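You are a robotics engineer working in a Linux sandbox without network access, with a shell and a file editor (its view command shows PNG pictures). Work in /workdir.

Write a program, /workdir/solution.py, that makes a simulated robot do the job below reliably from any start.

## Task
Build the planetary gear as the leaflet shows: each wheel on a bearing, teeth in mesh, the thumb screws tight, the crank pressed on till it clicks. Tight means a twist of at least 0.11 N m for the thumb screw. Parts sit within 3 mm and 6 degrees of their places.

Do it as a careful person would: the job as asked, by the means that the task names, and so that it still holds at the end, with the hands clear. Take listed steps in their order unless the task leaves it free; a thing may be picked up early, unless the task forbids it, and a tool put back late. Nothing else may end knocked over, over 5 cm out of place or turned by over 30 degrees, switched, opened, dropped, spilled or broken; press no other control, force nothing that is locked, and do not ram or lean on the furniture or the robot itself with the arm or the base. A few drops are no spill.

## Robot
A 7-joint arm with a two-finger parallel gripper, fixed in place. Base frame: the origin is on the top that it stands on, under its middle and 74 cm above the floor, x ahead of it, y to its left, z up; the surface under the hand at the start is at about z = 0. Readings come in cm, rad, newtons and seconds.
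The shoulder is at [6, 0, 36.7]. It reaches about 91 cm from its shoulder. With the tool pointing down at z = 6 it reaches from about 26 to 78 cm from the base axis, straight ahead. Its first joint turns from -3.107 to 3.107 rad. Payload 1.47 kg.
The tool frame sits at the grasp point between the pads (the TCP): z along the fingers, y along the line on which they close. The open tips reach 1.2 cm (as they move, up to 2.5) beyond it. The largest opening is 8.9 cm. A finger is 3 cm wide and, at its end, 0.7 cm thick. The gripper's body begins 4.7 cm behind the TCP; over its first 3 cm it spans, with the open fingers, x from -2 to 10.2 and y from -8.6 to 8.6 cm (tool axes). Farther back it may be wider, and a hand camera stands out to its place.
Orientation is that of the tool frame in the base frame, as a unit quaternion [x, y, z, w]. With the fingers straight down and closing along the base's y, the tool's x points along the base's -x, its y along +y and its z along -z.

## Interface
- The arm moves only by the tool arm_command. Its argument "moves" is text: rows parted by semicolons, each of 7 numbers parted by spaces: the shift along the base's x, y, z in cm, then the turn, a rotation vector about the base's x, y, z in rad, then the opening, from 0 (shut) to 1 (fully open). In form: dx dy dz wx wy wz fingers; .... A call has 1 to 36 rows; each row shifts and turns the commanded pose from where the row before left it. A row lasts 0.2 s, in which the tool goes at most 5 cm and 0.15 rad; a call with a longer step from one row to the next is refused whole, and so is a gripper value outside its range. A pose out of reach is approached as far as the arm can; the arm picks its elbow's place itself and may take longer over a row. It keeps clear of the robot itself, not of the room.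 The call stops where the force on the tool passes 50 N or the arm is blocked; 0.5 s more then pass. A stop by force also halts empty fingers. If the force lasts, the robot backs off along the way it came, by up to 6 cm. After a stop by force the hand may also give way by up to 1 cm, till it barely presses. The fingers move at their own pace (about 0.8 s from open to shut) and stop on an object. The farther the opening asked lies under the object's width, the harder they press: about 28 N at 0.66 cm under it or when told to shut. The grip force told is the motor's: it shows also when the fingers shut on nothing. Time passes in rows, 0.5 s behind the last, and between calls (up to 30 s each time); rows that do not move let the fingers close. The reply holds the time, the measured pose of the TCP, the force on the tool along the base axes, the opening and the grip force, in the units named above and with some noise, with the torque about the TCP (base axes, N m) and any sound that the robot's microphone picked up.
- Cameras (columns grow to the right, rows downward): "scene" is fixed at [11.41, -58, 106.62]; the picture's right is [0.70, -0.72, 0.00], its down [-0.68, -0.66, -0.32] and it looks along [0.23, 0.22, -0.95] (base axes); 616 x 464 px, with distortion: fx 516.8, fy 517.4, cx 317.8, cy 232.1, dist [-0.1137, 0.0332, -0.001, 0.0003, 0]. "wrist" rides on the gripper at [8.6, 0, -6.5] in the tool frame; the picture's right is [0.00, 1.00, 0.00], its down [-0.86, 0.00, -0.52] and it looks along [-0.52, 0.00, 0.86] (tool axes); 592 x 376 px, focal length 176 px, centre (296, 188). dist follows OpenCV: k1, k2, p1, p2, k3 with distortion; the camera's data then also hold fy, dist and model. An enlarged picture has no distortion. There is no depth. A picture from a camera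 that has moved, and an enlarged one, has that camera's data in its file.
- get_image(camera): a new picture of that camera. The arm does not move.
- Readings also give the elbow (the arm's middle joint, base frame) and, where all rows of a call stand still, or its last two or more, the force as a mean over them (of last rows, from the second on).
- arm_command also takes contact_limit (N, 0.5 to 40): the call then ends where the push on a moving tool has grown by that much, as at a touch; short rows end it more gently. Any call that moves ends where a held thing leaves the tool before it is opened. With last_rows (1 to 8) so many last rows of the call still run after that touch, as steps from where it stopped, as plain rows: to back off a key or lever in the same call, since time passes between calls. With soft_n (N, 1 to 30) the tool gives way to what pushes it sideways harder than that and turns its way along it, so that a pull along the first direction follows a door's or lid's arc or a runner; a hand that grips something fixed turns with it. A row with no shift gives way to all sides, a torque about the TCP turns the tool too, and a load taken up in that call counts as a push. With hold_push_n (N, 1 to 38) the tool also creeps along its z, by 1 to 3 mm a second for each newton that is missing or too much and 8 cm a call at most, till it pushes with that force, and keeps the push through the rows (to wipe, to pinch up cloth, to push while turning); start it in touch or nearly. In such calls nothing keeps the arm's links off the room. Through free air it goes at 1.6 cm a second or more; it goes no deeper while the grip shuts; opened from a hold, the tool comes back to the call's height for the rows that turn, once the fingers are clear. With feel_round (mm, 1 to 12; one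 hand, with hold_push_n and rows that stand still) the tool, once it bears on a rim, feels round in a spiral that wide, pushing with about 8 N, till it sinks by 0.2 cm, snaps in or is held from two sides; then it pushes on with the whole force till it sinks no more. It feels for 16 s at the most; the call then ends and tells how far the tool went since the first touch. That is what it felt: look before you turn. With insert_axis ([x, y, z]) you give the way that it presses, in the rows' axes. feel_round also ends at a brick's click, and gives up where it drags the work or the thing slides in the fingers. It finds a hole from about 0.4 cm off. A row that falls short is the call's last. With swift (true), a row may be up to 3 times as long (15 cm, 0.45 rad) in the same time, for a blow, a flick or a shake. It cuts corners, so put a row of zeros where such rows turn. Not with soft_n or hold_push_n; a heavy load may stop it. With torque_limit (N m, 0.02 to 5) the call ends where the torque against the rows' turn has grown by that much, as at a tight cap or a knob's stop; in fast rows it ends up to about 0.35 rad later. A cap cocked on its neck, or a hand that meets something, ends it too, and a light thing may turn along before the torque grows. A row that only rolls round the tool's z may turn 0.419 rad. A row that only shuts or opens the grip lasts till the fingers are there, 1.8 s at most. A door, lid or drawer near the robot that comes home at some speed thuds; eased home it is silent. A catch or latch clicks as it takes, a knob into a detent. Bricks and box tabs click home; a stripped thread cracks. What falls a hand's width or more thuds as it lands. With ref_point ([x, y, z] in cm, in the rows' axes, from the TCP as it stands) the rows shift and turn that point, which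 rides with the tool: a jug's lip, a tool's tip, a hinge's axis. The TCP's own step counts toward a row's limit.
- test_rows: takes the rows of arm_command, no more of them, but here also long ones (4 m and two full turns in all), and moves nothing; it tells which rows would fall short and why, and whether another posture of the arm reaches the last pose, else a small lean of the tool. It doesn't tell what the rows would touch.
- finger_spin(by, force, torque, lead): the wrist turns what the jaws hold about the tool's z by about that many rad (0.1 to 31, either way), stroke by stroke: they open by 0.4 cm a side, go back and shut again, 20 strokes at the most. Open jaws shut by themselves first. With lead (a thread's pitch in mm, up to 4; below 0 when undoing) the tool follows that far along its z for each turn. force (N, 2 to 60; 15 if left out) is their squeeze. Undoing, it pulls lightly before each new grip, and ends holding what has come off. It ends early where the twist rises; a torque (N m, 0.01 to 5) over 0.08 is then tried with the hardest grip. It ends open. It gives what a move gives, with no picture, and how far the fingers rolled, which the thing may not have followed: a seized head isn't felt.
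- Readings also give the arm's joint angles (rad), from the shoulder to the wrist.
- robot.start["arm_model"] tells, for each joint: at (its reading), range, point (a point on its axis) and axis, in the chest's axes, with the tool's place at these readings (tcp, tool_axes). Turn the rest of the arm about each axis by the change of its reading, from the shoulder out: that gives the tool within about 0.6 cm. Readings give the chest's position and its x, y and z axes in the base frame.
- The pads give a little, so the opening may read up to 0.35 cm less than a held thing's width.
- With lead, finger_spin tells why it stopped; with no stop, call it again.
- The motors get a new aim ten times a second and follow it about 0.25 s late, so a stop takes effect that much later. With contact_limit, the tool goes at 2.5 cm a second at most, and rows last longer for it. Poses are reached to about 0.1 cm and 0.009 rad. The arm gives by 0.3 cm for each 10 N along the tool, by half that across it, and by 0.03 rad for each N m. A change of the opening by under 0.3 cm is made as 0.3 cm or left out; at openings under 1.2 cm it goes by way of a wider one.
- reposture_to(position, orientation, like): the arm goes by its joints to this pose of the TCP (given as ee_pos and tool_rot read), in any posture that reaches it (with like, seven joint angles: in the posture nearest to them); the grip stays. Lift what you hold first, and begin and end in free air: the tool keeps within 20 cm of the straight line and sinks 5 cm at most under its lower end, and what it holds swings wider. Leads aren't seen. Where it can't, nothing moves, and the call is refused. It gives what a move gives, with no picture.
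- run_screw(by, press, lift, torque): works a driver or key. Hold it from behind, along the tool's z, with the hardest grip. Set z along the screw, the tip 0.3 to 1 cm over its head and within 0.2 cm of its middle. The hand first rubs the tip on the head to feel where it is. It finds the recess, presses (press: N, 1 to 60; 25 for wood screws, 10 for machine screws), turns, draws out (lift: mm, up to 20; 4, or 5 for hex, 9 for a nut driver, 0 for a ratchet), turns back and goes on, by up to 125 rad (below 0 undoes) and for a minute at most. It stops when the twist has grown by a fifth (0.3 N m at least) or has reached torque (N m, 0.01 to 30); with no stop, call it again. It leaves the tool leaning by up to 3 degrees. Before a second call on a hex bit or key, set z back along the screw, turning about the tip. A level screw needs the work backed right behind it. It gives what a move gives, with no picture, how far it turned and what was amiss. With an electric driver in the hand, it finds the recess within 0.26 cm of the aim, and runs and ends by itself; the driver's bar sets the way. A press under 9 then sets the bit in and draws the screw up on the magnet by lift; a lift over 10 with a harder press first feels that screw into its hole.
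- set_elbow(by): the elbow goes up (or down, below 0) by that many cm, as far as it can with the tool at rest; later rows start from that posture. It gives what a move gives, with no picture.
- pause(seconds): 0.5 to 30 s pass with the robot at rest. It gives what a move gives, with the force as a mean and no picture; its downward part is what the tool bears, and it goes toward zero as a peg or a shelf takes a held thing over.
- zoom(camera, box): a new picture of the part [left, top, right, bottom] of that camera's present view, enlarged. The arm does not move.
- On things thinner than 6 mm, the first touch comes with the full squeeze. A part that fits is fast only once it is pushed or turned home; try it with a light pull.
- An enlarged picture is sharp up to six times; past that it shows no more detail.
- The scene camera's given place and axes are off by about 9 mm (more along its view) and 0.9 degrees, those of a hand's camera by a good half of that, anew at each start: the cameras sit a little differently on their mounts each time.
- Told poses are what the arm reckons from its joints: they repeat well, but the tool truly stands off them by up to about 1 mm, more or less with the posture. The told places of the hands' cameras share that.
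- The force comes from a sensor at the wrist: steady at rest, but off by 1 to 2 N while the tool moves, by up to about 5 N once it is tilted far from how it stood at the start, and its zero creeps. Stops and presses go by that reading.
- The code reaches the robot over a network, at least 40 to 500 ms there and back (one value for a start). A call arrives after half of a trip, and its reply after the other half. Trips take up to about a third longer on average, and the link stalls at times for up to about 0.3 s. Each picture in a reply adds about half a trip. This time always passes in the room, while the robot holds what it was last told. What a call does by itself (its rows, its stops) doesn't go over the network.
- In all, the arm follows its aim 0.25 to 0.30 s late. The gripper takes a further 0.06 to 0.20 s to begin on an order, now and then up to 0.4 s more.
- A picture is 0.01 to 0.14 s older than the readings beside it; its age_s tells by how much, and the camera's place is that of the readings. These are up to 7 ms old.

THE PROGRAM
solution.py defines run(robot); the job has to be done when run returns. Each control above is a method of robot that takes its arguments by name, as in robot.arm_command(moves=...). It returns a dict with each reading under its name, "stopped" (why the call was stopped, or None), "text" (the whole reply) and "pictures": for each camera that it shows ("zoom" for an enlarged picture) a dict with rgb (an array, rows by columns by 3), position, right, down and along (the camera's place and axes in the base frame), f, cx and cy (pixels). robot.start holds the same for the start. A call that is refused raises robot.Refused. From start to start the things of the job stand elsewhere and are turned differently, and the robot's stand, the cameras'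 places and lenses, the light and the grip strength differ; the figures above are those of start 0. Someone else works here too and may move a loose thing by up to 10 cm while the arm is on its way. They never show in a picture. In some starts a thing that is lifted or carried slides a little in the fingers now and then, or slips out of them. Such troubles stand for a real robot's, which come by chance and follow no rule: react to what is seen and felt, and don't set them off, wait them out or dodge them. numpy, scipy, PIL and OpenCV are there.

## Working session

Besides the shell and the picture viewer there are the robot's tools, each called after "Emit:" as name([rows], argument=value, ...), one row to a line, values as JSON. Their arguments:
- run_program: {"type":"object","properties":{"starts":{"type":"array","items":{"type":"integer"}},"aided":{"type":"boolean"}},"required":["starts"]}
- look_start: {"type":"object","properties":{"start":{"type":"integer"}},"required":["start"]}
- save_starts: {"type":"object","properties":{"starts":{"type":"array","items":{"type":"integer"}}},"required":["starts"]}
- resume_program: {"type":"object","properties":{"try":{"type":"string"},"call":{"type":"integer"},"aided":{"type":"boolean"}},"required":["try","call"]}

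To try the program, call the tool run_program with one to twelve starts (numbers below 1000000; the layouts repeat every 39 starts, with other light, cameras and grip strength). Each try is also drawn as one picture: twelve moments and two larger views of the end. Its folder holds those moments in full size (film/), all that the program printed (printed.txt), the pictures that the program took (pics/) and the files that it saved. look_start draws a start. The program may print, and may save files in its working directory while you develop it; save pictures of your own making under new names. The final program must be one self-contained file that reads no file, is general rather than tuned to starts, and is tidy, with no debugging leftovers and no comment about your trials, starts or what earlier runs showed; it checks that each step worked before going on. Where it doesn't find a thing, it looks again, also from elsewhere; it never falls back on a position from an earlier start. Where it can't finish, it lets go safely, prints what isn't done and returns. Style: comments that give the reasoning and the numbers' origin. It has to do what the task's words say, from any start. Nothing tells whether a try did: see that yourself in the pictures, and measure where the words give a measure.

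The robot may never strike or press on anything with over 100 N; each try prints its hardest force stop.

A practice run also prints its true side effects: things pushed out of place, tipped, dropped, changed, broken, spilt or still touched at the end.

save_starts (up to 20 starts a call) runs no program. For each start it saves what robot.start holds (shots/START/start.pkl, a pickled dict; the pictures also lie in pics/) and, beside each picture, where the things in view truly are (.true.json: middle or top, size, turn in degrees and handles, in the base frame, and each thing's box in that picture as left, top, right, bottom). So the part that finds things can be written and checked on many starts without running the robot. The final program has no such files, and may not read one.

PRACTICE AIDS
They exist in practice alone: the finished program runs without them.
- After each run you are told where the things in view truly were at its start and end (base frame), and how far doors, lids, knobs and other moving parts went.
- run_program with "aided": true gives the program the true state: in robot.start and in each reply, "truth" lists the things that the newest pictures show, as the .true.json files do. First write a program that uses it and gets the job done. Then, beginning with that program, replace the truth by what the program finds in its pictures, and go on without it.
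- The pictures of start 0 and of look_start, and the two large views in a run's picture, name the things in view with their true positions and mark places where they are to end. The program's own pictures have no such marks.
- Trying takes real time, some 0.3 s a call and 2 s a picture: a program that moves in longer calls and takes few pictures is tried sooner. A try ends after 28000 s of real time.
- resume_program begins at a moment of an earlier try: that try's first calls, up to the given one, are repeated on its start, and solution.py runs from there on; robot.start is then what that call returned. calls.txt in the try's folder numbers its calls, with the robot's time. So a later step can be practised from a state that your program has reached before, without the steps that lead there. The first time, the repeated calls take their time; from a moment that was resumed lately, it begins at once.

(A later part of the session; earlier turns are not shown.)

```bash
cd /workdir && ls && wc -l src/*.py dev/*.py && cat src/10_head.py src/20_kit.py src/30_arm.py
```

```text
__pycache__
build.sh
dev
mont.py
pics
runs
shots
sol.py
solution.py
src
src_v016
start0
v
   109 src/10_head.py
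   101 src/20_kit.py
   238 src/30_arm.py
   177 src/40_view.py
    88 src/45_findkit.py
   134 src/46_survey.py
   277 src/47_measure.py
    75 src/50_map.py
   118 src/55_grasps.py
   254 src/60_job.py
   162 src/70_handle.py
   124 src/72_fetch.py
   177 src/75_fit.py
   181 src/80_build.py
    12 src/90_run.py
    32 dev/a1.py
    43 dev/cal0.py
    10 dev/cp.py
    25 dev/e1.py
    30 dev/e2.py
    20 dev/e3.py
    26 dev/e4.py
    26 dev/e5.py
    32 dev/e6.py
    14 dev/e7.py
    10 dev/e8.py
    23 dev/e9.py
     7 dev/ed.py
   102 dev/fake.py
    31 dev/geo1.py
    26 dev/geo2.py
    18 dev/geo3.py
    17 dev/geo4.py
    76 dev/hooks.py
    37 dev/kin.py
    23 dev/off.py
    38 dev/shapefit.py
    10 dev/t_fit.py
    14 dev/t_head.py
    17 dev/t_hold.py
    13 dev/t_kit.py
    17 dev/t_meas.py
    15 dev/t_survey.py
    49 dev/tools.py
    39 dev/xlib.py
    20 dev/xp.py
  3087 total
"""Builds the planetary gear of the leaflet from its loose parts.

Lengths are in cm, angles in rad, forces in N. A pose is a 4 x 4 matrix in the base frame.
The sizes of the kit and of the hand were measured in enlarged pictures; where things lie
is always taken from the pictures of the present run.
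"""
import collections
import functools
import itertools

import cv2
import numpy as np
from scipy.optimize import least_squares, minimize
from scipy.spatial import ConvexHull
from scipy.spatial.transform import Rotation

X, Y, Z = np.eye(3)
PI = np.pi
inv = np.linalg.inv
norm = np.linalg.norm
rad = np.radians


class Trouble(Exception):
    """A step did not work; the message says what was seen or felt."""


class Hopeless(Trouble):
    """A trouble that another try would not mend."""


def note(*items):
    pass


# ---------------------------------------------------------------- poses

def shift(*offset):
    T = np.eye(4)
    T[:3, 3] = np.ravel(offset)
    return T


def turn(vector):
    T = np.eye(4)
    T[:3, :3] = cv2.Rodrigues(np.asarray(vector, float))[0]
    return T


def twist(six):
    """A small move given as three shifts and a rotation vector."""
    return shift(six[:3]) @ turn(six[3:6])


def about(point, vector):
    return shift(point) @ turn(vector) @ shift(-np.asarray(point))


def apply(T, points):
    return np.asarray(points, float) @ T[:3, :3].T + T[:3, 3]


def rotvec(T):
    return Rotation.from_matrix(T[:3, :3]).as_rotvec()


def first(items):
    return items[0]


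def second(items):
    return items[1]


def unit(v):
    return v / max(norm(v), 1e-9)


def wrap(angle, period=2 * PI):
    return (angle + period / 2) % period - period / 2


def heading(v):
    return np.arctan2(v[1], v[0])


def polar(radius, angle, z=0.0):
    angle = np.asarray(angle, float)
    return np.stack([radius * np.cos(angle), radius * np.sin(angle), z + 0 * angle], -1)


def angles(n, period=2 * PI):
    return np.arange(n) * period / n


def slant(T):
    """Angle between the z axis of a pose and the vertical."""
    return np.arccos(np.clip(T[2, 2], -1, 1))


def swing(a, b):
    """Rotation vector of the shortest turn from direction a to direction b."""
    axis = np.cross(a, b)
    return unit(axis) * np.arctan2(norm(axis), np.dot(a, b))


DOWN = turn(PI * Y)  # the tool with its fingers straight down


# ---------------------------------------------------------------- the kit
# Kit frame: origin on the table under the centre pin, x along the mat towards the screw
# rack, y towards the single planet pin and the leaflets.

MAT = (-31.0, 31.0, -20.0, 13.0)       # x from, x to, y from, y to
MAT_TOP = 0.8
TABLE_EDGE = -24.0
PLATE, PLATE_TOP = (-7.5, 7.5, -7.5, 7.5), 2.8
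TRACK_RADII, TRACK_TOP = (5.8, 6.4), 3.0   # the white track that carries the ring gear
PIN_ANGLES = rad([90, 210, 330])
PINS = polar(3.6, PIN_ANGLES)          # pitch radii of sun and planet: 2 x 12 teeth x 3 mm / 2
PIN_TOP, PIN_HOLE = 6.64, 0.25
CENTRE_PIN_TOP = 6.1
COLLAR_TOP = 3.05                      # the bearings rest on a collar round each pin
BEARING_PEGS = [(x, -15.0) for x in (-27.5, -22.0, -16.5, -11.0)]
SPACER_PEGS = [(x, -6.0) for x in (15.0, 20.0, 25.0)]
RACK = (13.5, 26.5, -13.9, -12.1)
RACK_SOCKETS = [(x, -13.0) for x in (15.0, 20.0, 25.0)]
RACK_TOP, RACK_BOSS = 1.94, 0.6        # height and radius of a socket
LABEL = (-29.9, -19.7, -19.5, -17.9)
# The plate under the robot, in the base frame: from and to along x, y and z.
STAND = ((-15, 15), (-13.5, 23), (0, 10.5))


def prism(outline, low, high):
    outline = np.asarray(outline, float)[:, :2]
    return np.vstack([np.c_[outline, np.full(len(outline), z)] for z in (low, high)])


def cylinder(radius, low, high, centre=(0, 0), sides=32):
    return prism(polar(radius, angles(sides))[:, :2] + np.asarray(centre)[:2], low, high)


def turned(profile, centre=(0, 0)):
    """A convex body of revolution from its (radius, height) corners."""
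    return np.vstack([polar(radius, angles(32), z) + (*centre, 0) for radius, z in profile])


def block(box, low, high):
    x0, x1, y0, y1 = box
    return prism([(x0, y0), (x1, y0), (x1, y1), (x0, y1)], low, high)


def edges_of(box, low, high):
    x0, x1, y0, y1 = box
    return [block(side, low, high) for side in ((x0, x1, y0, y0), (x0, x1, y1, y1), (x0, x0, y0, y1), (x1, x1, y0, y1))]


def inside(box, points, margin=0.0):
    x, y = points[..., 0], points[..., 1]
    return ((x > box[0] - margin) & (x < box[1] + margin)
            & (y > box[2] - margin) & (y < box[3] + margin))


def wheel():
    """A 12-tooth wheel with a tooth along x; the teeth end in roofs that guide them into mesh."""
    flank = [(1.4, 0.23), (1.7, 0.26), (1.9, 0.21), (2.1, 0.06)]
    tooth = np.vstack([prism(flank + [(r, -w) for r, w in flank], 0.25, 1.15),
                       block((1.4, 2.08, -0.03, 0.03), 0, 1.4)])
    return [cylinder(1.48, 0, 1.4)] + [apply(turn(a * Z), tooth) for a in angles(12)]


def spoke(length, half_width, low, high):
    return np.vstack([block((0, length, -half_width, half_width), low, high),
                      cylinder(half_width, low, high, (length, 0))])


# Each part is a union of convex pieces, in a frame at the middle of its underside, z up.
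SHAPES = {
    "bearing": [cylinder(1.1, 0, 0.7)],
    "planet": wheel(),
    "sun": wheel() + [cylinder(1.0, 1.4, 5.35), turned([(0.71, 5.35), (0.71, 6.36), (0.6, 6.6)])],
    "ring": [cylinder(6.56, 0, 1.6, sides=72)],
    "spacer": [turned([(0.61, 0), (0.655, 0.04), (0.655, 2.17), (0.61, 2.21)])],
    "carrier": [cylinder(1.83, 0.03, 0.77)] + [apply(turn(a * Z), spoke(3.6, 1.03, 0.03, 0.77))
                                               for a in angles(3)],
    "screw": [cylinder(0.22, 0, 1.25), cylinder(0.6, 1.25, 1.5), cylinder(0.95, 1.5, 2.52)],
    "crank": [turned([(1.17, 0), (1.3, 0.14), (1.3, 1.13), (1.17, 1.27)]),
              np.vstack([block((0, 4.95, -0.69, 0.69), 0.14, 1.13), block((0, 4.95, -0.55, 0.55), 0, 1.27)]),
              turned([(0.74, 0), (0.88, 0.14), (0.88, 1.13), (0.74, 1.27)], (4.95, 0))],
}
# The crank's knob is black, so it is no part of the green outline.
KNOB = [cylinder(0.47, 1.27, 1.55, (4.95, 0)),
        turned([(0.47, 1.55), (0.76, 1.95), (0.76, 3.84), (0.58, 4.12)], (4.95, 0))]
RING_WALL = (5.1, 6.55)                    # from the tips of its teeth to its outside
SOLIDS = dict(SHAPES, crank=SHAPES["crank"] + KNOB, ring=[
    prism([polar(r, a + s * PI / 36) for r in RING_WALL for s in (-1, 1)], 0, 1.6) for a in angles(36)])
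SOLIDS["base"] = ([block(PLATE, MAT_TOP, PLATE_TOP), cylinder(0.42, PLATE_TOP, CENTRE_PIN_TOP)]
                  + [cylinder(0.42, PLATE_TOP, PIN_TOP, pin) for pin in PINS]
                  + [apply(turn(a * Z), block((*TRACK_RADII, -0.6, 0.6), PLATE_TOP, TRACK_TOP)) for a in angles(36)])
PLANET_BORE, PLANET_POCKET = 0.73, 1.1     # radii of the hole in its top and in its underside
SHAFT = [cylinder(1.0, 3.9, 5.35), SHAPES["sun"][-1]]   # what shows of the sun above the carrier
SCREW_TOP, SCREW_RIM = 2.52, 0.925         # the rim runs midway through the knurl
LEAD_IN, THREAD = 0.58, 0.52               # a screw sinks so far into its pin, then turns down so far
PITCH = 0.8                                # in mm
SEAL = (0.605, 0.914)                      # radii of the dark ring on a bearing's face
# Hue of the coloured parts in degrees, and how far it may be off.
HUES = {"planet": (44, 11), "sun": (356, 14), "ring": (221, 25), "spacer": (40, 15),
        "carrier": (20, 11), "crank": (130, 30)}


# ---------------------------------------------------------------- the hand and the arm

FULL_OPENING = 8.88
PAD_HALF, PAD_CORNER = 1.5, 0.1
# The hand camera as it is meant to sit: place in the tool frame; right, down and along.
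CAMERA = shift(8.63, 0, -6.44) @ turn(-0.5439 * Y) @ turn(PI / 2 * Z)


def tip_reach(opening):
    """How far the finger tips lie beyond the TCP: they swing on links of 6.3 cm."""
    return 2.5 - 6.3 + np.sqrt(6.3 ** 2 - (opening / 2 - 0.6) ** 2)


def box_points(x, y, z, spacing):
    axes = [np.linspace(a, b, int(abs(b - a) / spacing) + 2) for a, b in (x, y, z)]
    grid = np.stack(np.meshgrid(*axes, indexing="ij"), -1)
    shell = np.ones(grid.shape[:3], bool)
    shell[1:-1, 1:-1, 1:-1] = False
    return grid[shell]


@functools.lru_cache(maxsize=None)
def finger_pieces(opening):
    """Points on the pad, its backing and its link, for both fingers, in the tool frame."""
    y, tip = opening / 2, tip_reach(opening)
    pad = box_points((-PAD_HALF, PAD_HALF), (y, y + 0.75), (tip - 3.9, tip), 0.4)
    centre = np.c_[np.sign(pad[:, 0]) * (PAD_HALF - PAD_CORNER), pad[:, 1],
                   np.full(len(pad), tip - PAD_CORNER)]
    corner = (abs(pad[:, 0]) > PAD_HALF - PAD_CORNER) & (pad[:, 2] > tip - PAD_CORNER)
    out = (pad - centre)[corner]
    pad[corner] = centre[corner] + out * np.minimum(1, PAD_CORNER / norm(out, axis=1))[:, None]
    backing = box_points((-0.95, 0.95), (y + 0.75, y + 1.4), (tip - 4.9, tip - 1.05), 0.5)
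    elbow = [np.interp(opening, (0, 4.4, FULL_OPENING), v) for v in ((5, 7, 8.4), (-3.7, -4.9, -6.9))]
    link = np.vstack([np.linspace((x, y + 1.5, tip - 4.1), (x, *elbow), 10) for x in (-0.8, 0, 0.8)])
    return [piece * [1, side, 1] for side in (1, -1) for piece in (pad, backing, link)]


@functools.lru_cache(maxsize=None)
def hand_points(opening):
    """Points on the fingers, and on the rest of the hand, in the tool frame."""
    body = np.vstack([box_points((-2.3, 2.3), (-5.1, 5.1), (-8, -4.6), 1.5),
                      box_points((-3.8, 3.8), (-5.1, 5.1), (-25, -9), 2.5),
                      box_points((6.7, 10.3), (-1.6, 1.6), (-9.2, -5.2), 1.5),
                      box_points((-5.9, -3.5), (-2.2, 2.2), (-12, -7.7), 1.5)])
    return np.vstack(finger_pieces(opening)), body


class Kinematics:
    """The arm's joints, from robot.start["arm_model"]."""

    def __init__(self, start):
        model = start["arm_model"]
        self.at = np.array(model["at"])
        self.range = np.array(model["range"])
        self.points = np.array(model["point"]) + start["chest position"]
        self.axes = np.array([unit(np.array(a, float)) for a in model["axis"]])
        self.tool = told_pose(start)
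        self.shoulder = self.points[0]
        self.hand_length = abs((self.tool[:3, 3] - self.points[5]) @ self.tool[:3, 2])

    def forward(self, q):
        """The tool's pose, and a point and the axis of each joint."""
        R, t = np.eye(3), np.zeros(3)
        points, axes = np.empty((7, 3)), np.empty((7, 3))
        for i in range(7):
            points[i], axes[i] = R @ self.points[i] + t, R @ self.axes[i]
            R = R @ cv2.Rodrigues(self.axes[i] * (q[i] - self.at[i]))[0]
            t = points[i] - R @ self.points[i]
        T = shift(t)
        T[:3, :3] = R
        return T @ self.tool, points, axes

    def inverse(self, T):
        """Joint angles with the elbow straight up and some room to every limit, or None."""
        wrist = T[:3, 3] - self.hand_length * T[:3, 2] - self.shoulder
        if norm(wrist) > 72.5:   # upper arm, forearm and wrist offset in line
            return None
        q = np.array([heading(wrist), 0.6, 0, 1.8, 0, 0.8, 0])
        D = inv(self.forward(q)[0]) @ T
        q[6] = np.arctan2(D[1, 0] - D[0, 1], D[0, 0] + D[1, 1])
        free = [0, 1, 3, 4, 5, 6]
        for _ in range(40):
            now, points, axes = self.forward(q)
            spin = cv2.Rodrigues(T[:3, :3] @ now[:3, :3].T)[0].ravel()
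            error = np.r_[T[:3, 3] - now[:3, 3], 25 * spin]
            if norm(error) < 0.03:
                q[[4, 6]] = wrap(q[[4, 6]])
                spare = np.minimum(q - self.range[:, 0], self.range[:, 1] - q).min()
                # Under 0.5 rad at the elbow the arm is all but stretched and cannot correct.
                return q if spare > 0.06 and q[3] > 0.5 else None
            J = np.r_[np.cross(axes, now[:3, 3] - points).T, 25 * axes.T][:, free]
            step = J.T @ np.linalg.solve(J @ J.T + np.eye(6), error)
            q[free] += step * min(1, 0.4 / abs(step).max())
        return None

    def link_points(self, q):
        """Points on the underside of the forearm and the wrist, which are 5.5 cm in radius."""
        _, p, _ = self.forward(q)
        spine = np.vstack([np.linspace(p[3], p[4], 8), np.linspace(p[5], p[6], 3)])
        around = np.vstack([polar(5.5, angles(8), -2), [[0, 0, -5.5]]])
        return (spine[:, None] + around).reshape(-1, 3)


def told_pose(reply):
    T = shift(reply["ee_pos"])
    T[:3, :3] = Rotation.from_quat(reply["tool_rot"]).as_matrix()
    return T


LET_SLIP = "left the tool"   # in the robot's words for a stop


class Arm:
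    """The robot's controls, in poses and widths."""

    def __init__(self, robot):
        self.robot = robot
        self.reply = robot.start
        self.kin = Kinematics(robot.start)
        self.asked = FULL_OPENING
        self.bias = np.zeros(6)       # what the camera's told place adds to the tool's
        self.mount = np.zeros(6)      # how the camera truly sits on its told place
        self.gains = np.ones(3)       # white balance of the hand camera
        self.clicks = 0               # how many the microphone has picked up

    @property
    def pose(self):
        T = told_pose(self.reply)
        return shift(self.bias[:3]) @ about(T[:3, 3], self.bias[3:]) @ T

    @property
    def position(self):
        return self.pose[:3, 3]

    @property
    def joints(self):
        return np.array(self.reply["joint angles"])

    @property
    def opening(self):
        return self.reply["opening"]

    @property
    def force(self):
        return np.array(self.reply["contact_force"])

    def rows(self, steps, **options):
        """Runs steps of (shift, rotation vector); returns why the arm stopped, or None."""
        fingers = float(np.clip(self.asked / FULL_OPENING, 0, 1))
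        for at in range(0, len(steps), 36):
            text = ";".join(" ".join(f"{v:.4f}" for v in (*step, fingers))
                            for step in steps[at:at + 36])
            self.reply = self.robot.arm_command(moves=text, **options)
            self.clicks += any(sound in str(self.reply.get("heard")) for sound in ("click", "snap"))
            if self.reply["stopped"]:
                return self.reply["stopped"]
        return None

    def follow(self, poses, stride=4.5, **options):
        """Goes through the poses, `stride` cm and 0.14 rad a row at most."""
        steps, last = [], self.pose
        for T in poses:
            move, spin = T[:3, 3] - last[:3, 3], rotvec(T @ inv(last))
            count = int(max(norm(move) / stride, norm(spin) / 0.14)) + 1
            steps += [np.r_[move, spin] / count] * count
            last = T
        return self.rows(steps, **options)

    def move(self, T, stride=3.0):
        stopped = self.follow([T], stride)
        if stopped and LET_SLIP in stopped and self.asked > 0:   # open fingers left what they pressed on
            stopped = self.follow([T], stride)
        if stopped:
            raise Trouble(f"a move was stopped: {stopped}")

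    def settle(self, T):
        """Goes to T and takes out what is left of the error; the joints stick within 0.6 mm."""
        for _ in range(3):
            self.move(T)
            if norm(T[:3, 3] - self.position) < 0.07 and norm(rotvec(T @ inv(self.pose))) < 0.008:
                break

    def probe(self, T, limit, stride=0.4):
        """Goes to T slowly, till the push grows by `limit`; tells whether it touched."""
        return bool(self.follow([T], stride, contact_limit=limit))

    def lift(self, by, stride=1.5):
        self.move(shift(0, 0, by) @ self.pose, stride)

    def grip(self, width):
        if width != self.asked:
            self.asked = width
            self.rows([np.zeros(6)])

    def rest(self):
        self.rows([np.zeros(6)] * 2)

    def spin(self, **options):
        """Turns what is between the jaws, stroke by stroke; returns why it stopped, or ''."""
        self.reply = self.robot.finger_spin(**options)
        self.asked = self.opening
        return self.reply["stopped"] or ""

    def reposture(self, T, q):
        """Goes to T by the joints, in the posture nearest to q; tells whether there was a way."""
        told = about(T[:3, 3], -self.bias[3:]) @ T
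        try:
            self.reply = self.robot.reposture_to(
                position=(told[:3, 3] - self.bias[:3]).tolist(),
                orientation=Rotation.from_matrix(told[:3, :3]).as_quat().tolist(), like=q.tolist())
        except self.robot.Refused:
            return False
        return True

    def camera(self, T=None):
        """A view without a picture: what the hand camera would see with the tool at T."""
        lens = dict(self.robot.start["pictures"]["wrist"])
        told = (self.pose if T is None else T) @ CAMERA
        lens.update(right=told[:3, 0], down=told[:3, 1], along=told[:3, 2], position=told[:3, 3])
        return View(lens, self.mount)

    def fingers_in(self, view):
        return silhouette(view, self.pose, finger_pieces(round(self.opening, 1)))

    def zoom(self, box):
        picture = self.robot.zoom(camera="wrist", box=[int(round(v)) for v in box])["pictures"]["zoom"]
        return View(picture, self.mount, self.gains)

    def look(self, points):
        """An enlarged picture that holds the points; six times is the most that is sharp."""
        wide = self.camera()
        pixels = wide.project(points)
        low, high = pixels.min(0), pixels.max(0)
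        size = wide.size * np.clip(((high - low + 4) / wide.size).max(), 1 / 6, 1)
        middle = np.clip((low + high) / 2, size / 2, wide.size - size / 2)
        return self.zoom(np.r_[middle - size / 2, middle + size / 2])
```

```bash
cd /workdir && cat src/55_grasps.py src/60_job.py src/70_handle.py
```

```text
# ---------------------------------------------------------------- grasps

# pose: of the tool, in the part's frame; up: the way in, likewise; fitting: the part can be put
# in its place with this grasp.
Grasp = collections.namedtuple("Grasp", "pose width up cost fitting")

# For a standing part: where the finger tips go, the heading of the closing axis, the width and
# a cost. Wheels are taken between two teeth, so that each pad bears on two and squares them;
# the ring by its wall, with the inner pad on the teeth 15 degrees to either side.
STANDING = {
    "bearing": [((0, 0, 0.1), a, 2.2, 0) for a in angles(24)],
    "planet": [((0, 0, z), a + PI / 12, 4.06, 2 * z - 0.3) for a in angles(12) for z in (0.15, 0.55)],
    "sun": [((0, 0, 3.0), a, 2.0, 0) for a in angles(24)],
    "ring": [(polar(5.74, a, z), a + flip, 1.62, z - 0.45) for a in angles(18) + PI / 36
             for flip in (0, PI) for z in (0.45, 0.85)],
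    "spacer": [((0, 0, z), a, 1.3, 2 * z - 1.9) for a in angles(24) for z in (0.95, 1.35)],
    "carrier": [(polar(r, a, 0.1), a + side, 2.0, 2 * (r - 3.3)) for a in angles(3)
                for side in (PI / 2, -PI / 2) for r in (3.3, 3.9)],
    "screw": [((0, 0, 1.7), a, 1.9, 0) for a in angles(24)],
    "crank": [((0, 0, 0.12), side, 2.55, 0) for side in (PI / 2, -PI / 2)],
}
# For a lying part: points on the axis of its round stretch, and its width there.
ON_ITS_SIDE = {
    "bearing": ([(0, 0, 0.35)], 2.2),
    "planet": ([(0, 0, 0.7), (0, 0, 1.4)], 4.06),
    "sun": ([(0, 0, 3.4), (0, 0, 4.4)], 2.0),
    "spacer": ([(0, 0, z) for z in (1.1, 1.5, 0.7, 1.85, 0.35)], 1.3),
    "screw": ([(0, 0, z) for z in (2.0, 2.35, 1.65)], 1.9),
    "crank": ([(4.95, 0, z) for z in (3.0, 3.5)], 1.52),
}
# Where that will not do, it is moved first, taken by its ends: points between them, and the width.
BY_ITS_ENDS = {
    "bearing": ([(0, 0, 0.35)], 0.7),
    "planet": ([(0, 0, 0.7)], 1.4),
    "spacer": ([(0, 0, 1.1)], 2.21),
    "screw": ([(0, 0, 1.26)], 2.52),
    "crank": ([(x, 0, 0.635) for x in (2.4, 1.2, 0)], 1.27),
}


def pinch(low, up, closing, width, lean, slide=0.0):
    """The tool leaning about its closing axis, with the lowest of its pads at `low`."""
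    along = apply(turn(lean * closing), -up)
    R = np.eye(4)
    R[:3, :3] = np.stack([np.cross(closing, along), closing, along], 1)
    corner = PAD_HALF - PAD_CORNER
    x = -np.sign(R[:3, 0] @ up) * corner * min(1, abs(lean) / 0.35) + slide
    rise = PAD_CORNER + (corner - abs(x)) * abs(np.sin(lean))
    return shift(low + rise * up) @ R @ shift(-x, 0, PAD_CORNER - tip_reach(width))


@functools.lru_cache(maxsize=None)
def faces_of(kind):
    return [ConvexHull(piece).equations for piece in SOLIDS[kind]]


def fouls(kind, grasp):
    """Whether the hand, a little open, would be in the part itself at the grasp or just above it."""
    points = apply(grasp.pose, np.vstack(hand_points(round(grasp.width + 0.6, 1))))
    points = points[norm(points, axis=1) < 8]
    points = np.vstack([points, points + 0.7 * grasp.up])
    return any(((points @ faces[:, :3].T + faces[:, 3]).max(1, initial=-1) < 0).any() for faces in faces_of(kind))


def grasps_of(thing):
    """The ways to take a part as it lies, the plainest first."""
    up = thing.pose[2, :3]
    if abs(up[2]) > 0.7:
        return standing_grasps(thing.kind, np.sign(up[2]))
    return lying_grasps(thing.kind, round(heading(up), 3), abs(up[2]) < 0.2) if thing.kind in ON_ITS_SIDE else []


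def usable(kind, grasps):
    return sorted((grasp for grasp in grasps if not fouls(kind, grasp)), key=lambda grasp: grasp.cost)


@functools.lru_cache(maxsize=None)
def standing_grasps(kind, way_up):
    up, top, found = way_up * Z, np.vstack(SHAPES[kind])[:, 2].max(), []
    for low, angle, width, cost in STANDING[kind]:
        low = np.array(low) if way_up > 0 else np.r_[low[:2], top - 0.12]
        for lean, slide in [(0, 0), (0, 0.8), (0, -0.8)] + [(s * a, 0) for a in (0.2, 0.35, 0.55, 0.8) for s in (1, -1)]:
            found.append(Grasp(pinch(low, up, polar(1, angle), width, lean, slide), width, up,
                               cost + 3 * abs(lean) + abs(slide), lean == 0 and way_up > 0 and kind != "screw"))
    return usable(kind, found)


@functools.lru_cache(maxsize=None)
def lying_grasps(kind, roll_angle, lies_level):
    up, (points, width), found = polar(1, roll_angle), ON_ITS_SIDE[kind], []
    for (order, point), side, lean, spare in itertools.product(
            enumerate(points), (1, -1), rad([0, 15, -15, 30, -30, 45, -45, 52, -52, 60, -60]), (0.14, 0.35)):
        pose = pinch(np.array(point) - min(width / 2 - spare, 1.0) * up, up, side * np.cross(Z, up), width, lean)
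        # A screw cannot stand, so it goes straight to its pin: taken aslant over its head, with the
        # camera seeing it from the side.
        fitting = kind == "screw" and pose[2, 2] < -0.45 and pose[:3, 0] @ up > 0
        found.append(Grasp(pose, width, up, 0.2 * order + abs(abs(lean) - 0.85 * fitting) + 0.5 * fitting + 4 * spare, fitting))
    # At the end of the arm's reach, the hand has to lean round the part's axis too.
    for side, roll in itertools.product((1, -1), (0.25, -0.25)):
        aslant = polar(1, roll_angle + roll)
        found.append(Grasp(pinch(points[0] - 0.3 * aslant, aslant, side * np.cross(Z, aslant), width, 0),
                           width, aslant, 3.2, False))
    ends, length = BY_ITS_ENDS.get(kind, ([], 0))
    for point, side, lean, depth in itertools.product(ends, (1, -1), (0, 0.3, -0.3, 0.55, -0.55), (0.45, 0.1)):
        if lies_level:
            found.append(Grasp(pinch(point - depth * up, up, side * Z, length, lean), length, up,
                               3.4 + abs(lean) - 2 * depth, False))
    return usable(kind, found)


def resting(kind, up, spot, yaw):
    """The pose of a part that lies on a spot with its own direction `up` upwards."""
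    R = turn(yaw * Z) @ (DOWN if up[2] < -0.99 else turn(swing(up, Z)))
    points = Thing(kind, R).points
    middle = (points.min(0) + points.max(0)) / 2
    return shift(spot - np.r_[middle[:2], points[:, 2].min()]) @ R


# ---------------------------------------------------------------- getting about and looking

class Workplace:
    """The arm at the table: knows the kit's frame and the obstacles, travels and takes views."""

    def __init__(self, robot):
        self.robot = robot
        self.arm = Arm(robot)
        self.kit = self.fixed = self.maps = None
        self.base = None     # the kit frame as the base plate has it: the plate lies loose on the mat
        self.things = []     # every loose thing seen, as Thing
        self.built = [Thing("base", np.eye(4))]   # the parts in their places, in the plate's frame
        self.refuted = []    # kinds and places of patches that proved to be no such part
        self.held = None     # the part in the hand, as Thing with its pose in the tool frame

    def set_kit(self, kit, leaflet_foot=lambda x: np.full(len(x), 15.5)):
        self.kit = self.base = kit
        self.fixed = Heights(kit, leaflet_foot)

    def heights(self, without=None):
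        heights = self.fixed.copy()
        for frame, things in ((np.eye(4), self.things), (self.base, self.built)):
            for thing in things:
                if thing is not without:
                    heights.add(frame @ thing.pose, thing.solid)
        return heights

    def posture(self, T, heights):
        """Joint angles for T with the forearm clear of the room, or None."""
        q = self.arm.kin.inverse(T)
        if q is None or heights.gap(self.arm.kin.link_points(q), 1.0) < 1.5:
            return None
        return q

    def bulk(self):
        """Points on the hand and on what it holds, in the tool frame."""
        load = [self.held.points[::5]] if self.held else []
        return np.vstack([*hand_points(round(self.arm.opening, 1)), *load])

    def way_to(self, goal, q):
        """Poses from here to the goal as the joints would go to q, and how many of them only roll.

        Rows that roll far get shared out among the wrist's joints, which twists the arm."""
        arm = self.arm
        start, q0 = arm.pose, arm.joints
        roll = q[6] - q0[6] if abs(q[6] - q0[6]) > 2.2 else 0
        rolled = [start @ turn(a * Z) for a in np.linspace(0, roll, 1 + int(abs(roll) / 0.3))]
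        start, q0 = rolled[-1], q0 + roll * np.eye(7)[6]
        shares = np.linspace(0, 1, 2 + int(max(norm(goal[:3, 3] - start[:3, 3]) / 4, abs(q - q0).max() / 0.13)))
        way = [arm.kin.forward(q0 + s * (q - q0))[0] for s in shares]
        off = start[:3, 3] - way[0][:3, 3], goal[:3, 3] - way[-1][:3, 3]
        for s, T in zip(shares, way):   # the joint model is 0.6 cm off: bend the way to its ends
            T[:3, 3] += (1 - s) * off[0] + s * off[1]
            T[2, 3] = (1 - s) * start[2, 3] + s * goal[2, 3]
        return rolled + way[1:-1] + [goal], len(rolled) - 1

    def travel(self, goal):
        """Up as far as the way needs, across, and down to the goal."""
        arm, heights, bulk = self.arm, self.heights(), self.bulk()
        q = arm.kin.inverse(goal)
        if q is None:
            raise Trouble("a pose is out of reach")
        way, rolls = self.way_to(goal, q)
        # Any loose thing may have been moved into the way, so the hand crosses above them all.
        loose = max([thing.points[:, 2].max() for thing in self.things], default=PATCHES["sun"][1]) + 0.7
        for floor in np.arange(min(arm.position[2], goal[2, 3]), 45, 1.0):
            raised = [shift(0, 0, max(0, floor - T[2, 3])) @ T for T in way]
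            if all(apply(T, bulk)[:, 2].min() > loose and heights.lets_pass(T, bulk) for T in raised):
                break
        else:
            raise Trouble("no free way for the hand")
        if rolls:
            if floor > arm.position[2]:
                arm.move(raised[0], 4.5)
            if arm.reposture(raised[rolls], np.r_[arm.joints[:6], q[6]]):
                raised = raised[rolls:]
        stopped = arm.follow(raised if raised[0][2, 3] > arm.position[2] + 0.2 else raised[1:])
        if stopped:
            raise Trouble(f"the way was cut short: {stopped}")
        above = arm.kin.inverse(raised[-1])
        if (norm(arm.position - raised[-1][:3, 3]) > 0.5 or norm(rotvec(goal @ inv(arm.pose))) > 0.04
                or abs(arm.joints - (q if above is None else above)).max() > 0.7):
            self.right_posture(raised[-1], q, heights)
        if norm(arm.position - goal[:3, 3]) > 0.25 and arm.probe(goal, 8):
            arm.move(raised[-1])
            raise Trouble("the hand met something on its way down")

    def right_posture(self, T, q, heights):
        """Sets a drifted elbow or wrist right, above T: told poses repeat only in like postures, and a
        low elbow could strike something. Where the arm finds no way at once, it goes in stages."""
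        arm = self.arm
        for rise, stages in ((5, 1), (12, 1), (12, 5), (20, 5)):
            high = shift(0, 0, rise) @ T
            arm.move(shift(0, 0, high[2, 3] - arm.position[2]) @ arm.pose, 4.5)
            aim = arm.kin.inverse(high)
            postures = np.linspace(arm.joints, q if aim is None else aim, stages + 1)[1:]
            poses = [arm.kin.forward(between)[0] for between in postures[:-1]] + [high]
            if (all(heights.lets_pass(shift(0, 0, -3) @ P, self.bulk()) for P in poses)
                    and all(map(arm.reposture, poses, postures))):
                break
        arm.move(shift(0, 0, arm.position[2] - T[2, 3]) @ T)
        arm.move(T)

    def view_from(self, eyes, points):
        """Brings the camera to one of the eyes, the first if it is no harder to reach, with the
        points in sight above the fingers. Tells whether one would do."""
        arm, heights, options = self.arm, self.heights(), []
        for order, eye in enumerate(eyes):
            bearing = heading(eye - arm.kin.shoulder)
            now = -wrap(heading(arm.pose[:3, 1]) + PI / 2 - bearing)   # about the last joint's angle
            options += [(order + abs(roll - now) + max(0, abs(roll) - 2) + 6 * abs(lean), eye, bearing, roll, lean)
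                        for roll in np.r_[now, np.arange(-2.75, 2.8, 0.25)] for lean in (0, 0.25, -0.25, 0.5)]
        for _, eye, bearing, roll, lean in sorted(options, key=first):
            T = turn(bearing * Z) @ turn(-lean * Y) @ turn((PI - roll) * Z) @ DOWN
            T[:3, 3] = eye - T[:3, :3] @ CAMERA[:3, 3]
            view = arm.camera(T)
            pixels = view.project(points)
            if (view.holds(pixels, 6).all() and pixels[:, 1].max() < view.centre[1] + 25
                    and heights.lets_pass(T, self.bulk()) and self.posture(T, heights) is not None):
                self.travel(T)
                return True
        return False

    def find_kit(self):
        """Wide pictures tell roughly where the kit is, and closer looks confirm it. Failing that,
        the hand goes high up for new pictures, straight on and to either side."""
        arm, pictures = self.arm, self.robot.start["pictures"].values()
        bearing = heading(arm.position - arm.kin.shoulder)
        for aside in (0, 0.7, -0.7, 1.4, -1.4, 0):
            frames = [found for picture in pictures for found in rough_kit_frames(View(picture))]
            for _, frame in sorted(frames, key=first, reverse=True)[:2]:
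                self.set_kit(frame)
                try:
                    self.centre_on_base()
                    return self.calibrate()
                except Trouble as trouble:
                    print(f"base plate: {trouble}")
            arm.lift(max(0.5, 36 - arm.position[2]), 4.5)
            self.travel(shift(arm.kin.shoulder + polar(42, bearing + aside, 8)) @ turn((bearing + aside + PI) * Z) @ DOWN)
            pictures = [self.robot.get_image(camera=name)["pictures"][name] for name in ("scene", "wrist")]
        raise Trouble("the base plate was not found")

    def centre_on_base(self):
        around = apply(self.kit, polar(11, angles(12), TRACK_TOP))
        # From this height the fingers clear the leaflets, even if the kit is not where it seems.
        if not self.view_from([apply(self.kit, (x, -3, LEAFLET_TOP + 11)) for x in (6, 0, -6)], around):
            raise Trouble("its likely place is out of sight")
        view, cell, box = self.arm.look(around), 0.1, (-12, 12, -12, 12)
        light, _ = view.from_above(view.pale, self.kit, box, TRACK_TOP, cell)
        off = abs(norm(plane_grid((-7.5, 7.55, -7.5, 7.55), 0, cell), axis=-1) - np.mean(TRACK_RADII))
        track, beside = off < 0.3, (off > 0.4) & (off < 0.8)
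        score = cv2.filter2D(light, -1, (track / track.sum() - beside / beside.sum()).astype(np.float32))
        row, column = np.unravel_index(score.argmax(), score.shape)
        frame = self.kit @ shift(box[0] + column * cell, box[2] + row * cell, 0)
        x, share = fit_edges([(view, view.pale, track_curves, 0.03)], lambda x: level(frame, x), np.zeros(4),
                             np.array([1, 1, 1, 0.01]), (8, 5, 3, 2))
        if share < 0.5:
            raise Trouble("its track is not at the likely place")
        self.set_kit(frame @ shift(x[0], x[1], 0))

    def calibrate(self):
        """Fits the camera's seat on the hand, and the kit's pose, to views of the base plate.

        Views with the wrist rolled fix the seat sideways, leaning ones fix it along the fingers,
        and views with the plate off to one side tell the camera's roll from the kit's."""
        arm, views, biases = self.arm, [], []
        centre = apply(self.kit, (0, 0, 4.0))
        bearing = heading(centre - arm.kin.shoulder)
        around = apply(self.kit, np.vstack([polar(7.4, angles(12), TRACK_TOP), PINS + PIN_TOP * Z]))
        for roll, lean, aside, distance in ((0, 0.45, 0, 10), (0, 0, 7, 10), (0, 0, -7, 10), (0, -0.3, 0, 12),
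                                            (1.1, 0, 5, 9), (2.2, 0, -3, 10), (-1.1, 0, -5, 9), (-2.2, 0, 3, 10)):
            T = (shift(centre) @ turn((bearing + PI - roll) * Z) @ DOWN @ turn(lean * Y)
                 @ shift(-1, aside, -distance))
            self.travel(T)
            arm.rest()
            views.append(arm.look(around))
            tool, told = views[-1].told @ inv(CAMERA), told_pose(arm.reply)
            biases.append(np.r_[tool[:3, 3] - told[:3, 3], rotvec(tool @ inv(told))])
        arm.bias = np.mean(biases, 0)
        mount, kit, share = fit_camera(views, self.kit)
        if share < 0.5:
            raise Trouble("the hand camera could not be calibrated on it")
        grey = np.median(np.vstack([v.picture["rgb"][::4, ::4].reshape(-1, 3) for v in views]), 0)
        arm.gains = grey.mean() / grey   # mat and plate fill these pictures, and both are grey
        arm.mount = mount
        self.set_kit(kit)
        self.maps = Survey(kit)

    def picture_of(self, points, height, aside=np.zeros(3)):
        """An enlarged picture of the points from about `height` above them, or None."""
        middle = points.mean(0) + aside
        inward = unit((self.arm.kin.shoulder - middle) * [1, 1, 0])
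        eyes = [middle + (height + up) * Z + back * inward
                for up, back in ((0, 0), (0, -4), (0, 4), (5, 0), (5, -7), (5, 7), (10, 0), (5, 14), (10, 24))]
        return self.arm.look(points) if self.view_from(eyes, points) else None

    def picture_beside(self, points):
        """A second picture from 7 cm aside, which gives the depth, or None."""
        eye, (x, y) = self.arm.camera().eye, self.arm.pose[:3, :2].T
        x = unit(x * [1, 1, 0])
        eyes = [eye + 7 * way + up * Z for up in (0, 5) for way in (x, y, -y, -x)]
        return self.arm.look(points) if self.view_from(eyes, points) else None

    def survey(self, tiles, aside=np.zeros(3)):
        """Looks over the tiles, and takes what is in them for patches yet to be measured."""
        self.arm.grip(FULL_OPENING)
        for tile in tiles:
            view = self.picture_of(apply(self.kit, block(tile, 0, 2)), 27, aside)
            if view:
                self.maps.add(tile, view, self.base, self.built[1:])

        def seen(thing):
            return any(inside(tile, apply(inv(self.kit), thing.middle)) for tile in tiles)

        patches = [patch for patch in self.maps.things() if seen(patch)]
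        for patch in patches:
            for kind, point in self.refuted:
                patch.merit *= 0.25 if kind == patch.kind and norm((patch.middle - point)[:2]) < 1.5 else 1
        self.things = [thing for thing in self.things if not seen(thing)] + patches
        note("survey", tiles, patches)

    def survey_round(self, point, radius):
        at = apply(inv(self.kit), point)
        self.survey([tile for tile in TILES if inside(tile, at, radius)])

    def examine(self, thing):
        """Measures a thing in two close views. Tells whether it is the part it was taken for."""
        size = np.ptp(np.vstack(SOLIDS[thing.kind]), axis=0)
        radius = max(*size[:2], 0.6 * size[2], 2.4) / 2 + (2.2 if thing.kind == "crank" else 1.2)
        near = thing.middle if thing.measured else np.r_[thing.middle[:2], floors_near(self.kit, thing.middle, 0).max() + 0.8]
        around = near + np.vstack([polar(radius, angles(8)), [0.7 * size[2] * Z]])
        self.arm.grip(FULL_OPENING)
        views = [self.picture_of(around, max(15, 11 + 1.5 * radius))]
        views += [views[0] and self.picture_beside(around)]
        pose, grade = measure(thing.kind, views, near, self.kit) if all(views) else (None, 0)
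        note("examine", thing.kind, grade, pose, thing, views)
        # True parts grade 0.75 or more; a doubtful patch has to do as well.
        thing.measured = grade > (0.62 if thing.merit > 0.3 else 0.74) and not any(
            part.kind == thing.kind and norm((self.base @ part.pose - pose)[:3, 3]) < 1 for part in self.built)
        if not thing.measured:
            thing.merit = 0
            self.refuted.append((thing.kind, near))
            return False
        thing.pose, thing.solid, thing.merit = pose, SOLIDS[thing.kind], 1.0

        def stands_for_it(other):
            if other.kind == thing.kind:
                return norm((other.middle - thing.middle)[:2]) < 0.4 * size[:2].max()
            return not other.measured and thing.kind != "ring" and thing.distance(other.middle) < 0.3

        self.things = [other for other in self.things if other is thing or not stands_for_it(other)]
        return True


# ---------------------------------------------------------------- taking and setting down

ROOM_COST = {1.0: 0, 0.5: 0.3, 0.25: 1.2, 0.12: 3.0}
RELEASE = 0.6     # the fingers open by this much to let go
Pick = collections.namedtuple("Pick", "grasp opening")


class Handler(Workplace):
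    """Plans grasps, picks parts up, checks how they sit in the hand and sets them down."""

    grasp = None    # by which the held part was taken
    scene = None    # where a part was last handled, and so where to look if it is lost

    def strain(self, T, openings, heights):
        """A cost for having the tool at T: little room, the last joint or the elbow near an end."""
        room = heights.room(T, openings)
        q = self.posture(T, heights) if room else None
        if q is None or self.arm.kin.inverse(shift(0, 0, 7) @ T) is None:
            return np.inf
        return ROOM_COST[room] + 0.1 * abs(q[6]) + max(0, abs(q[6]) - 2.3) + 2 * max(0, 0.8 - q[3]) + 0.2 * abs(q[4])

    def best_goal(self, in_hand, width, goals, heights, enough=0.0):
        """The cheapest of the goals for a part held so, with its cost."""
        best = (np.inf, None)
        for goal in goals:
            T = goal @ inv(in_hand)
            if T[2, 2] < -0.45:   # the fingers lean by 63 degrees at most
                best = min(best, (self.strain(T, (width, width + RELEASE), heights), goal), key=first)
            if best[0] < enough:
                break
        return best

    def plan(self, thing, grasps, goals_for, heights):
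        """The cheapest Pick with which the part can also be brought to a goal, or None."""
        best, least = None, np.inf
        for grasp in grasps:
            if grasp.cost + 0.15 >= least:
                break
            T, up = thing.pose @ grasp.pose, thing.pose[:3, :3] @ grasp.up
            for play, cost in ((1.2, grasp.cost), (0.6, grasp.cost + 0.4)):
                opening = grasp.width + play
                if cost >= least or not heights.room(shift(2 * up) @ T, (opening,)):
                    continue
                cost += self.strain(T, (opening, grasp.width), heights)
                if cost < least:
                    cost += self.best_goal(inv(grasp.pose), grasp.width, goals_for(grasp), heights, 0.8)[0] // 0.8
                if cost < least:
                    best, least = Pick(grasp, opening), cost
        return best

    def part_fitter(self, thing, margin=0.4):
        """Takes a picture where the hand is; returns a function that fits the part's pose to it."""
        points = thing.points
        view = self.arm.look(np.vstack([points.min(0) - margin, points.max(0) + margin, points]))
        cover = self.arm.fingers_in(view)
        knurl = thing.kind == "screw" and Knurl([view], thing.middle, [cover])
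        cues = [unhidden(cue, cover) for cue in part_cues(thing.kind, view)]

        def fit(start, pivot, spread):
            if knurl:
                pose, grade = knurl.refine(start, pivot, spread)
            else:
                pose, grade = refine(cues, start, pivot, spread, (12, 8, 5, 3, 2))
            note("fit", thing.kind, grade, pose, thing.pose, pivot, view)
            return ring_phase([view], pose) if thing.kind == "ring" else pose, grade

        return fit

    def pick(self, thing, pick):
        arm, grasp = self.arm, pick.grasp
        up = thing.pose[:3, :3] @ grasp.up
        tips = apply(grasp.pose, hand_points(round(grasp.width, 1))[0]) @ grasp.up
        depth = (np.vstack(SHAPES[thing.kind]) @ grasp.up).max() - tips.min()
        self.scene = thing.middle
        arm.grip(pick.opening)
        self.travel(shift((depth + 2.5) * up) @ thing.pose @ grasp.pose)
        pose, grade = self.part_fitter(thing)(thing.pose, shift(thing.middle), (0.15, 0.15, 1e-4, 1e-4, 1e-4, 0.04))
        if thing.kind == "screw" and grade < 0.55 and abs(unit(thing.middle - arm.camera().eye) @ pose[:3, 2]) > 0.75:
            pose = thing.pose   # end on it shows little of its knurl; the fingers will tell
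        elif grade < 0.45 or norm(Thing(thing.kind, pose).middle - thing.middle) > 0.4:
            thing.measured = False
            raise Trouble(f"the {thing.kind} is no longer where it was")
        thing.pose = pose
        T = pose @ grasp.pose
        arm.move(shift((depth + 0.4) * up) @ T)
        touched = arm.probe(T, 4)
        if touched and (arm.position - T[:3, 3]) @ up > 0.25:
            raise Trouble(f"the fingers met something above the {thing.kind}")
        if not touched and norm(arm.position - T[:3, 3]) > 0.1:
            arm.move(T)
        before = arm.pose
        arm.grip(0)
        # The pads centre the part between them; the closing may also shake the arm a little.
        in_hand = inv(shift((arm.position - before[:3, 3]) * [0, 0, 1]) @ before) @ pose
        in_hand = shift(0, -(in_hand @ grasp.pose)[1, 3], 0) @ in_hand
        note("picked", thing.kind, arm.opening, in_hand, inv(grasp.pose))
        if not -0.4 < arm.opening - grasp.width < 0.25:
            thing.measured, closed = False, arm.opening
            arm.grip(pick.opening)
            raise Trouble(f"the fingers closed to {closed:.1f} cm on the {thing.kind}")
        self.things.remove(thing)
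        self.held, self.grasp = Thing(thing.kind, in_hand), grasp
        arm.move(shift(1.8 * up) @ arm.pose, 0.75)

    def holding(self):
        return self.held is not None and self.arm.opening > 0.6 * self.grasp.width

    def check_hold(self):
        """Measures where the part sits between the pads: it can slide and swing in their plane."""
        arm = self.arm
        if not self.holding():
            raise Trouble(f"the {self.held.kind} has slipped out of the fingers")
        thing = Thing(self.held.kind, arm.pose @ self.held.pose)
        closing = arm.pose[:3, 1]
        pivot = shift(apply(arm.pose, (0, 0, tip_reach(self.grasp.width) - 0.5)))
        pivot[:3, :3] = np.stack([unit(np.cross(closing, Z)), closing, unit(Z - closing * closing[2])], 1)
        fit = self.part_fitter(thing, 0.8)
        free = (0.1, 0.06, 0.15, 0.005, 0.03, 0.02)
        poses = [thing.pose]
        if thing.kind == "sun":   # its round shaft can roll between the pads, and its teeth with it
            poses = [thing.pose @ turn(a * Z) for a in wrap(angles(5, PI / 6), PI / 6)]
        pose, grade = max((fit(start, pivot, free) for start in poses), key=second)
        for drop, swung, start in itertools.product((0.2, 0.45, 0.7, 1.0), (0, 0.15, -0.15), poses):
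            if grade > 0.62:
                break
            start = pivot @ shift(0, 0, -drop) @ turn(swung * Y) @ inv(pivot) @ start
            other, better = fit(start, pivot, free)
            pose, grade = (other, better) if better > grade + 0.05 else (pose, grade)
        if grade < 0.4:
            raise Trouble(f"the {thing.kind} has shifted in the fingers past measuring")
        # One picture tells the depth only to a millimetre, and that of a screw's knurl to three.
        aside = (inv(pivot) @ pose @ inv(thing.pose) @ pivot)[0, 3]
        if abs(aside) < (0.35 if thing.kind == "screw" else 0.12):
            pose, _ = fit(shift(-aside * pivot[:3, 0]) @ pose, pivot, (0.015,) + free[1:])
        self.held.pose = inv(arm.pose) @ pose

    def carry(self, goals, hover):
        """Brings the held part above the best of the goals, and returns that goal."""
        cost, goal = self.best_goal(self.held.pose, self.grasp.width, goals, self.heights())
        if goal is None:
            raise Trouble(f"there is no room to put the {self.held.kind} down as it is held")
        note("goal", cost)
        self.travel(shift(0, 0, hover) @ goal @ inv(self.held.pose))
        self.check_hold()
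        return goal

    def let_go(self):
        """Opens the fingers a little; returns the part as it was left."""
        thing = Thing(self.held.kind, self.arm.pose @ self.held.pose)
        self.arm.grip(self.grasp.width + RELEASE)
        self.held, self.scene = None, thing.middle
        return thing

    def set_down(self, goal):
        """Lowers the held part from above the goal till it touches, and leaves it there."""
        T = goal @ inv(self.held.pose)
        self.arm.move(shift(0, 0, 1.2) @ T)
        self.arm.probe(shift(0, 0, -0.6) @ T, 2.5, 0.3)
        self.things.append(self.let_go())
        self.arm.lift(3.5)
```

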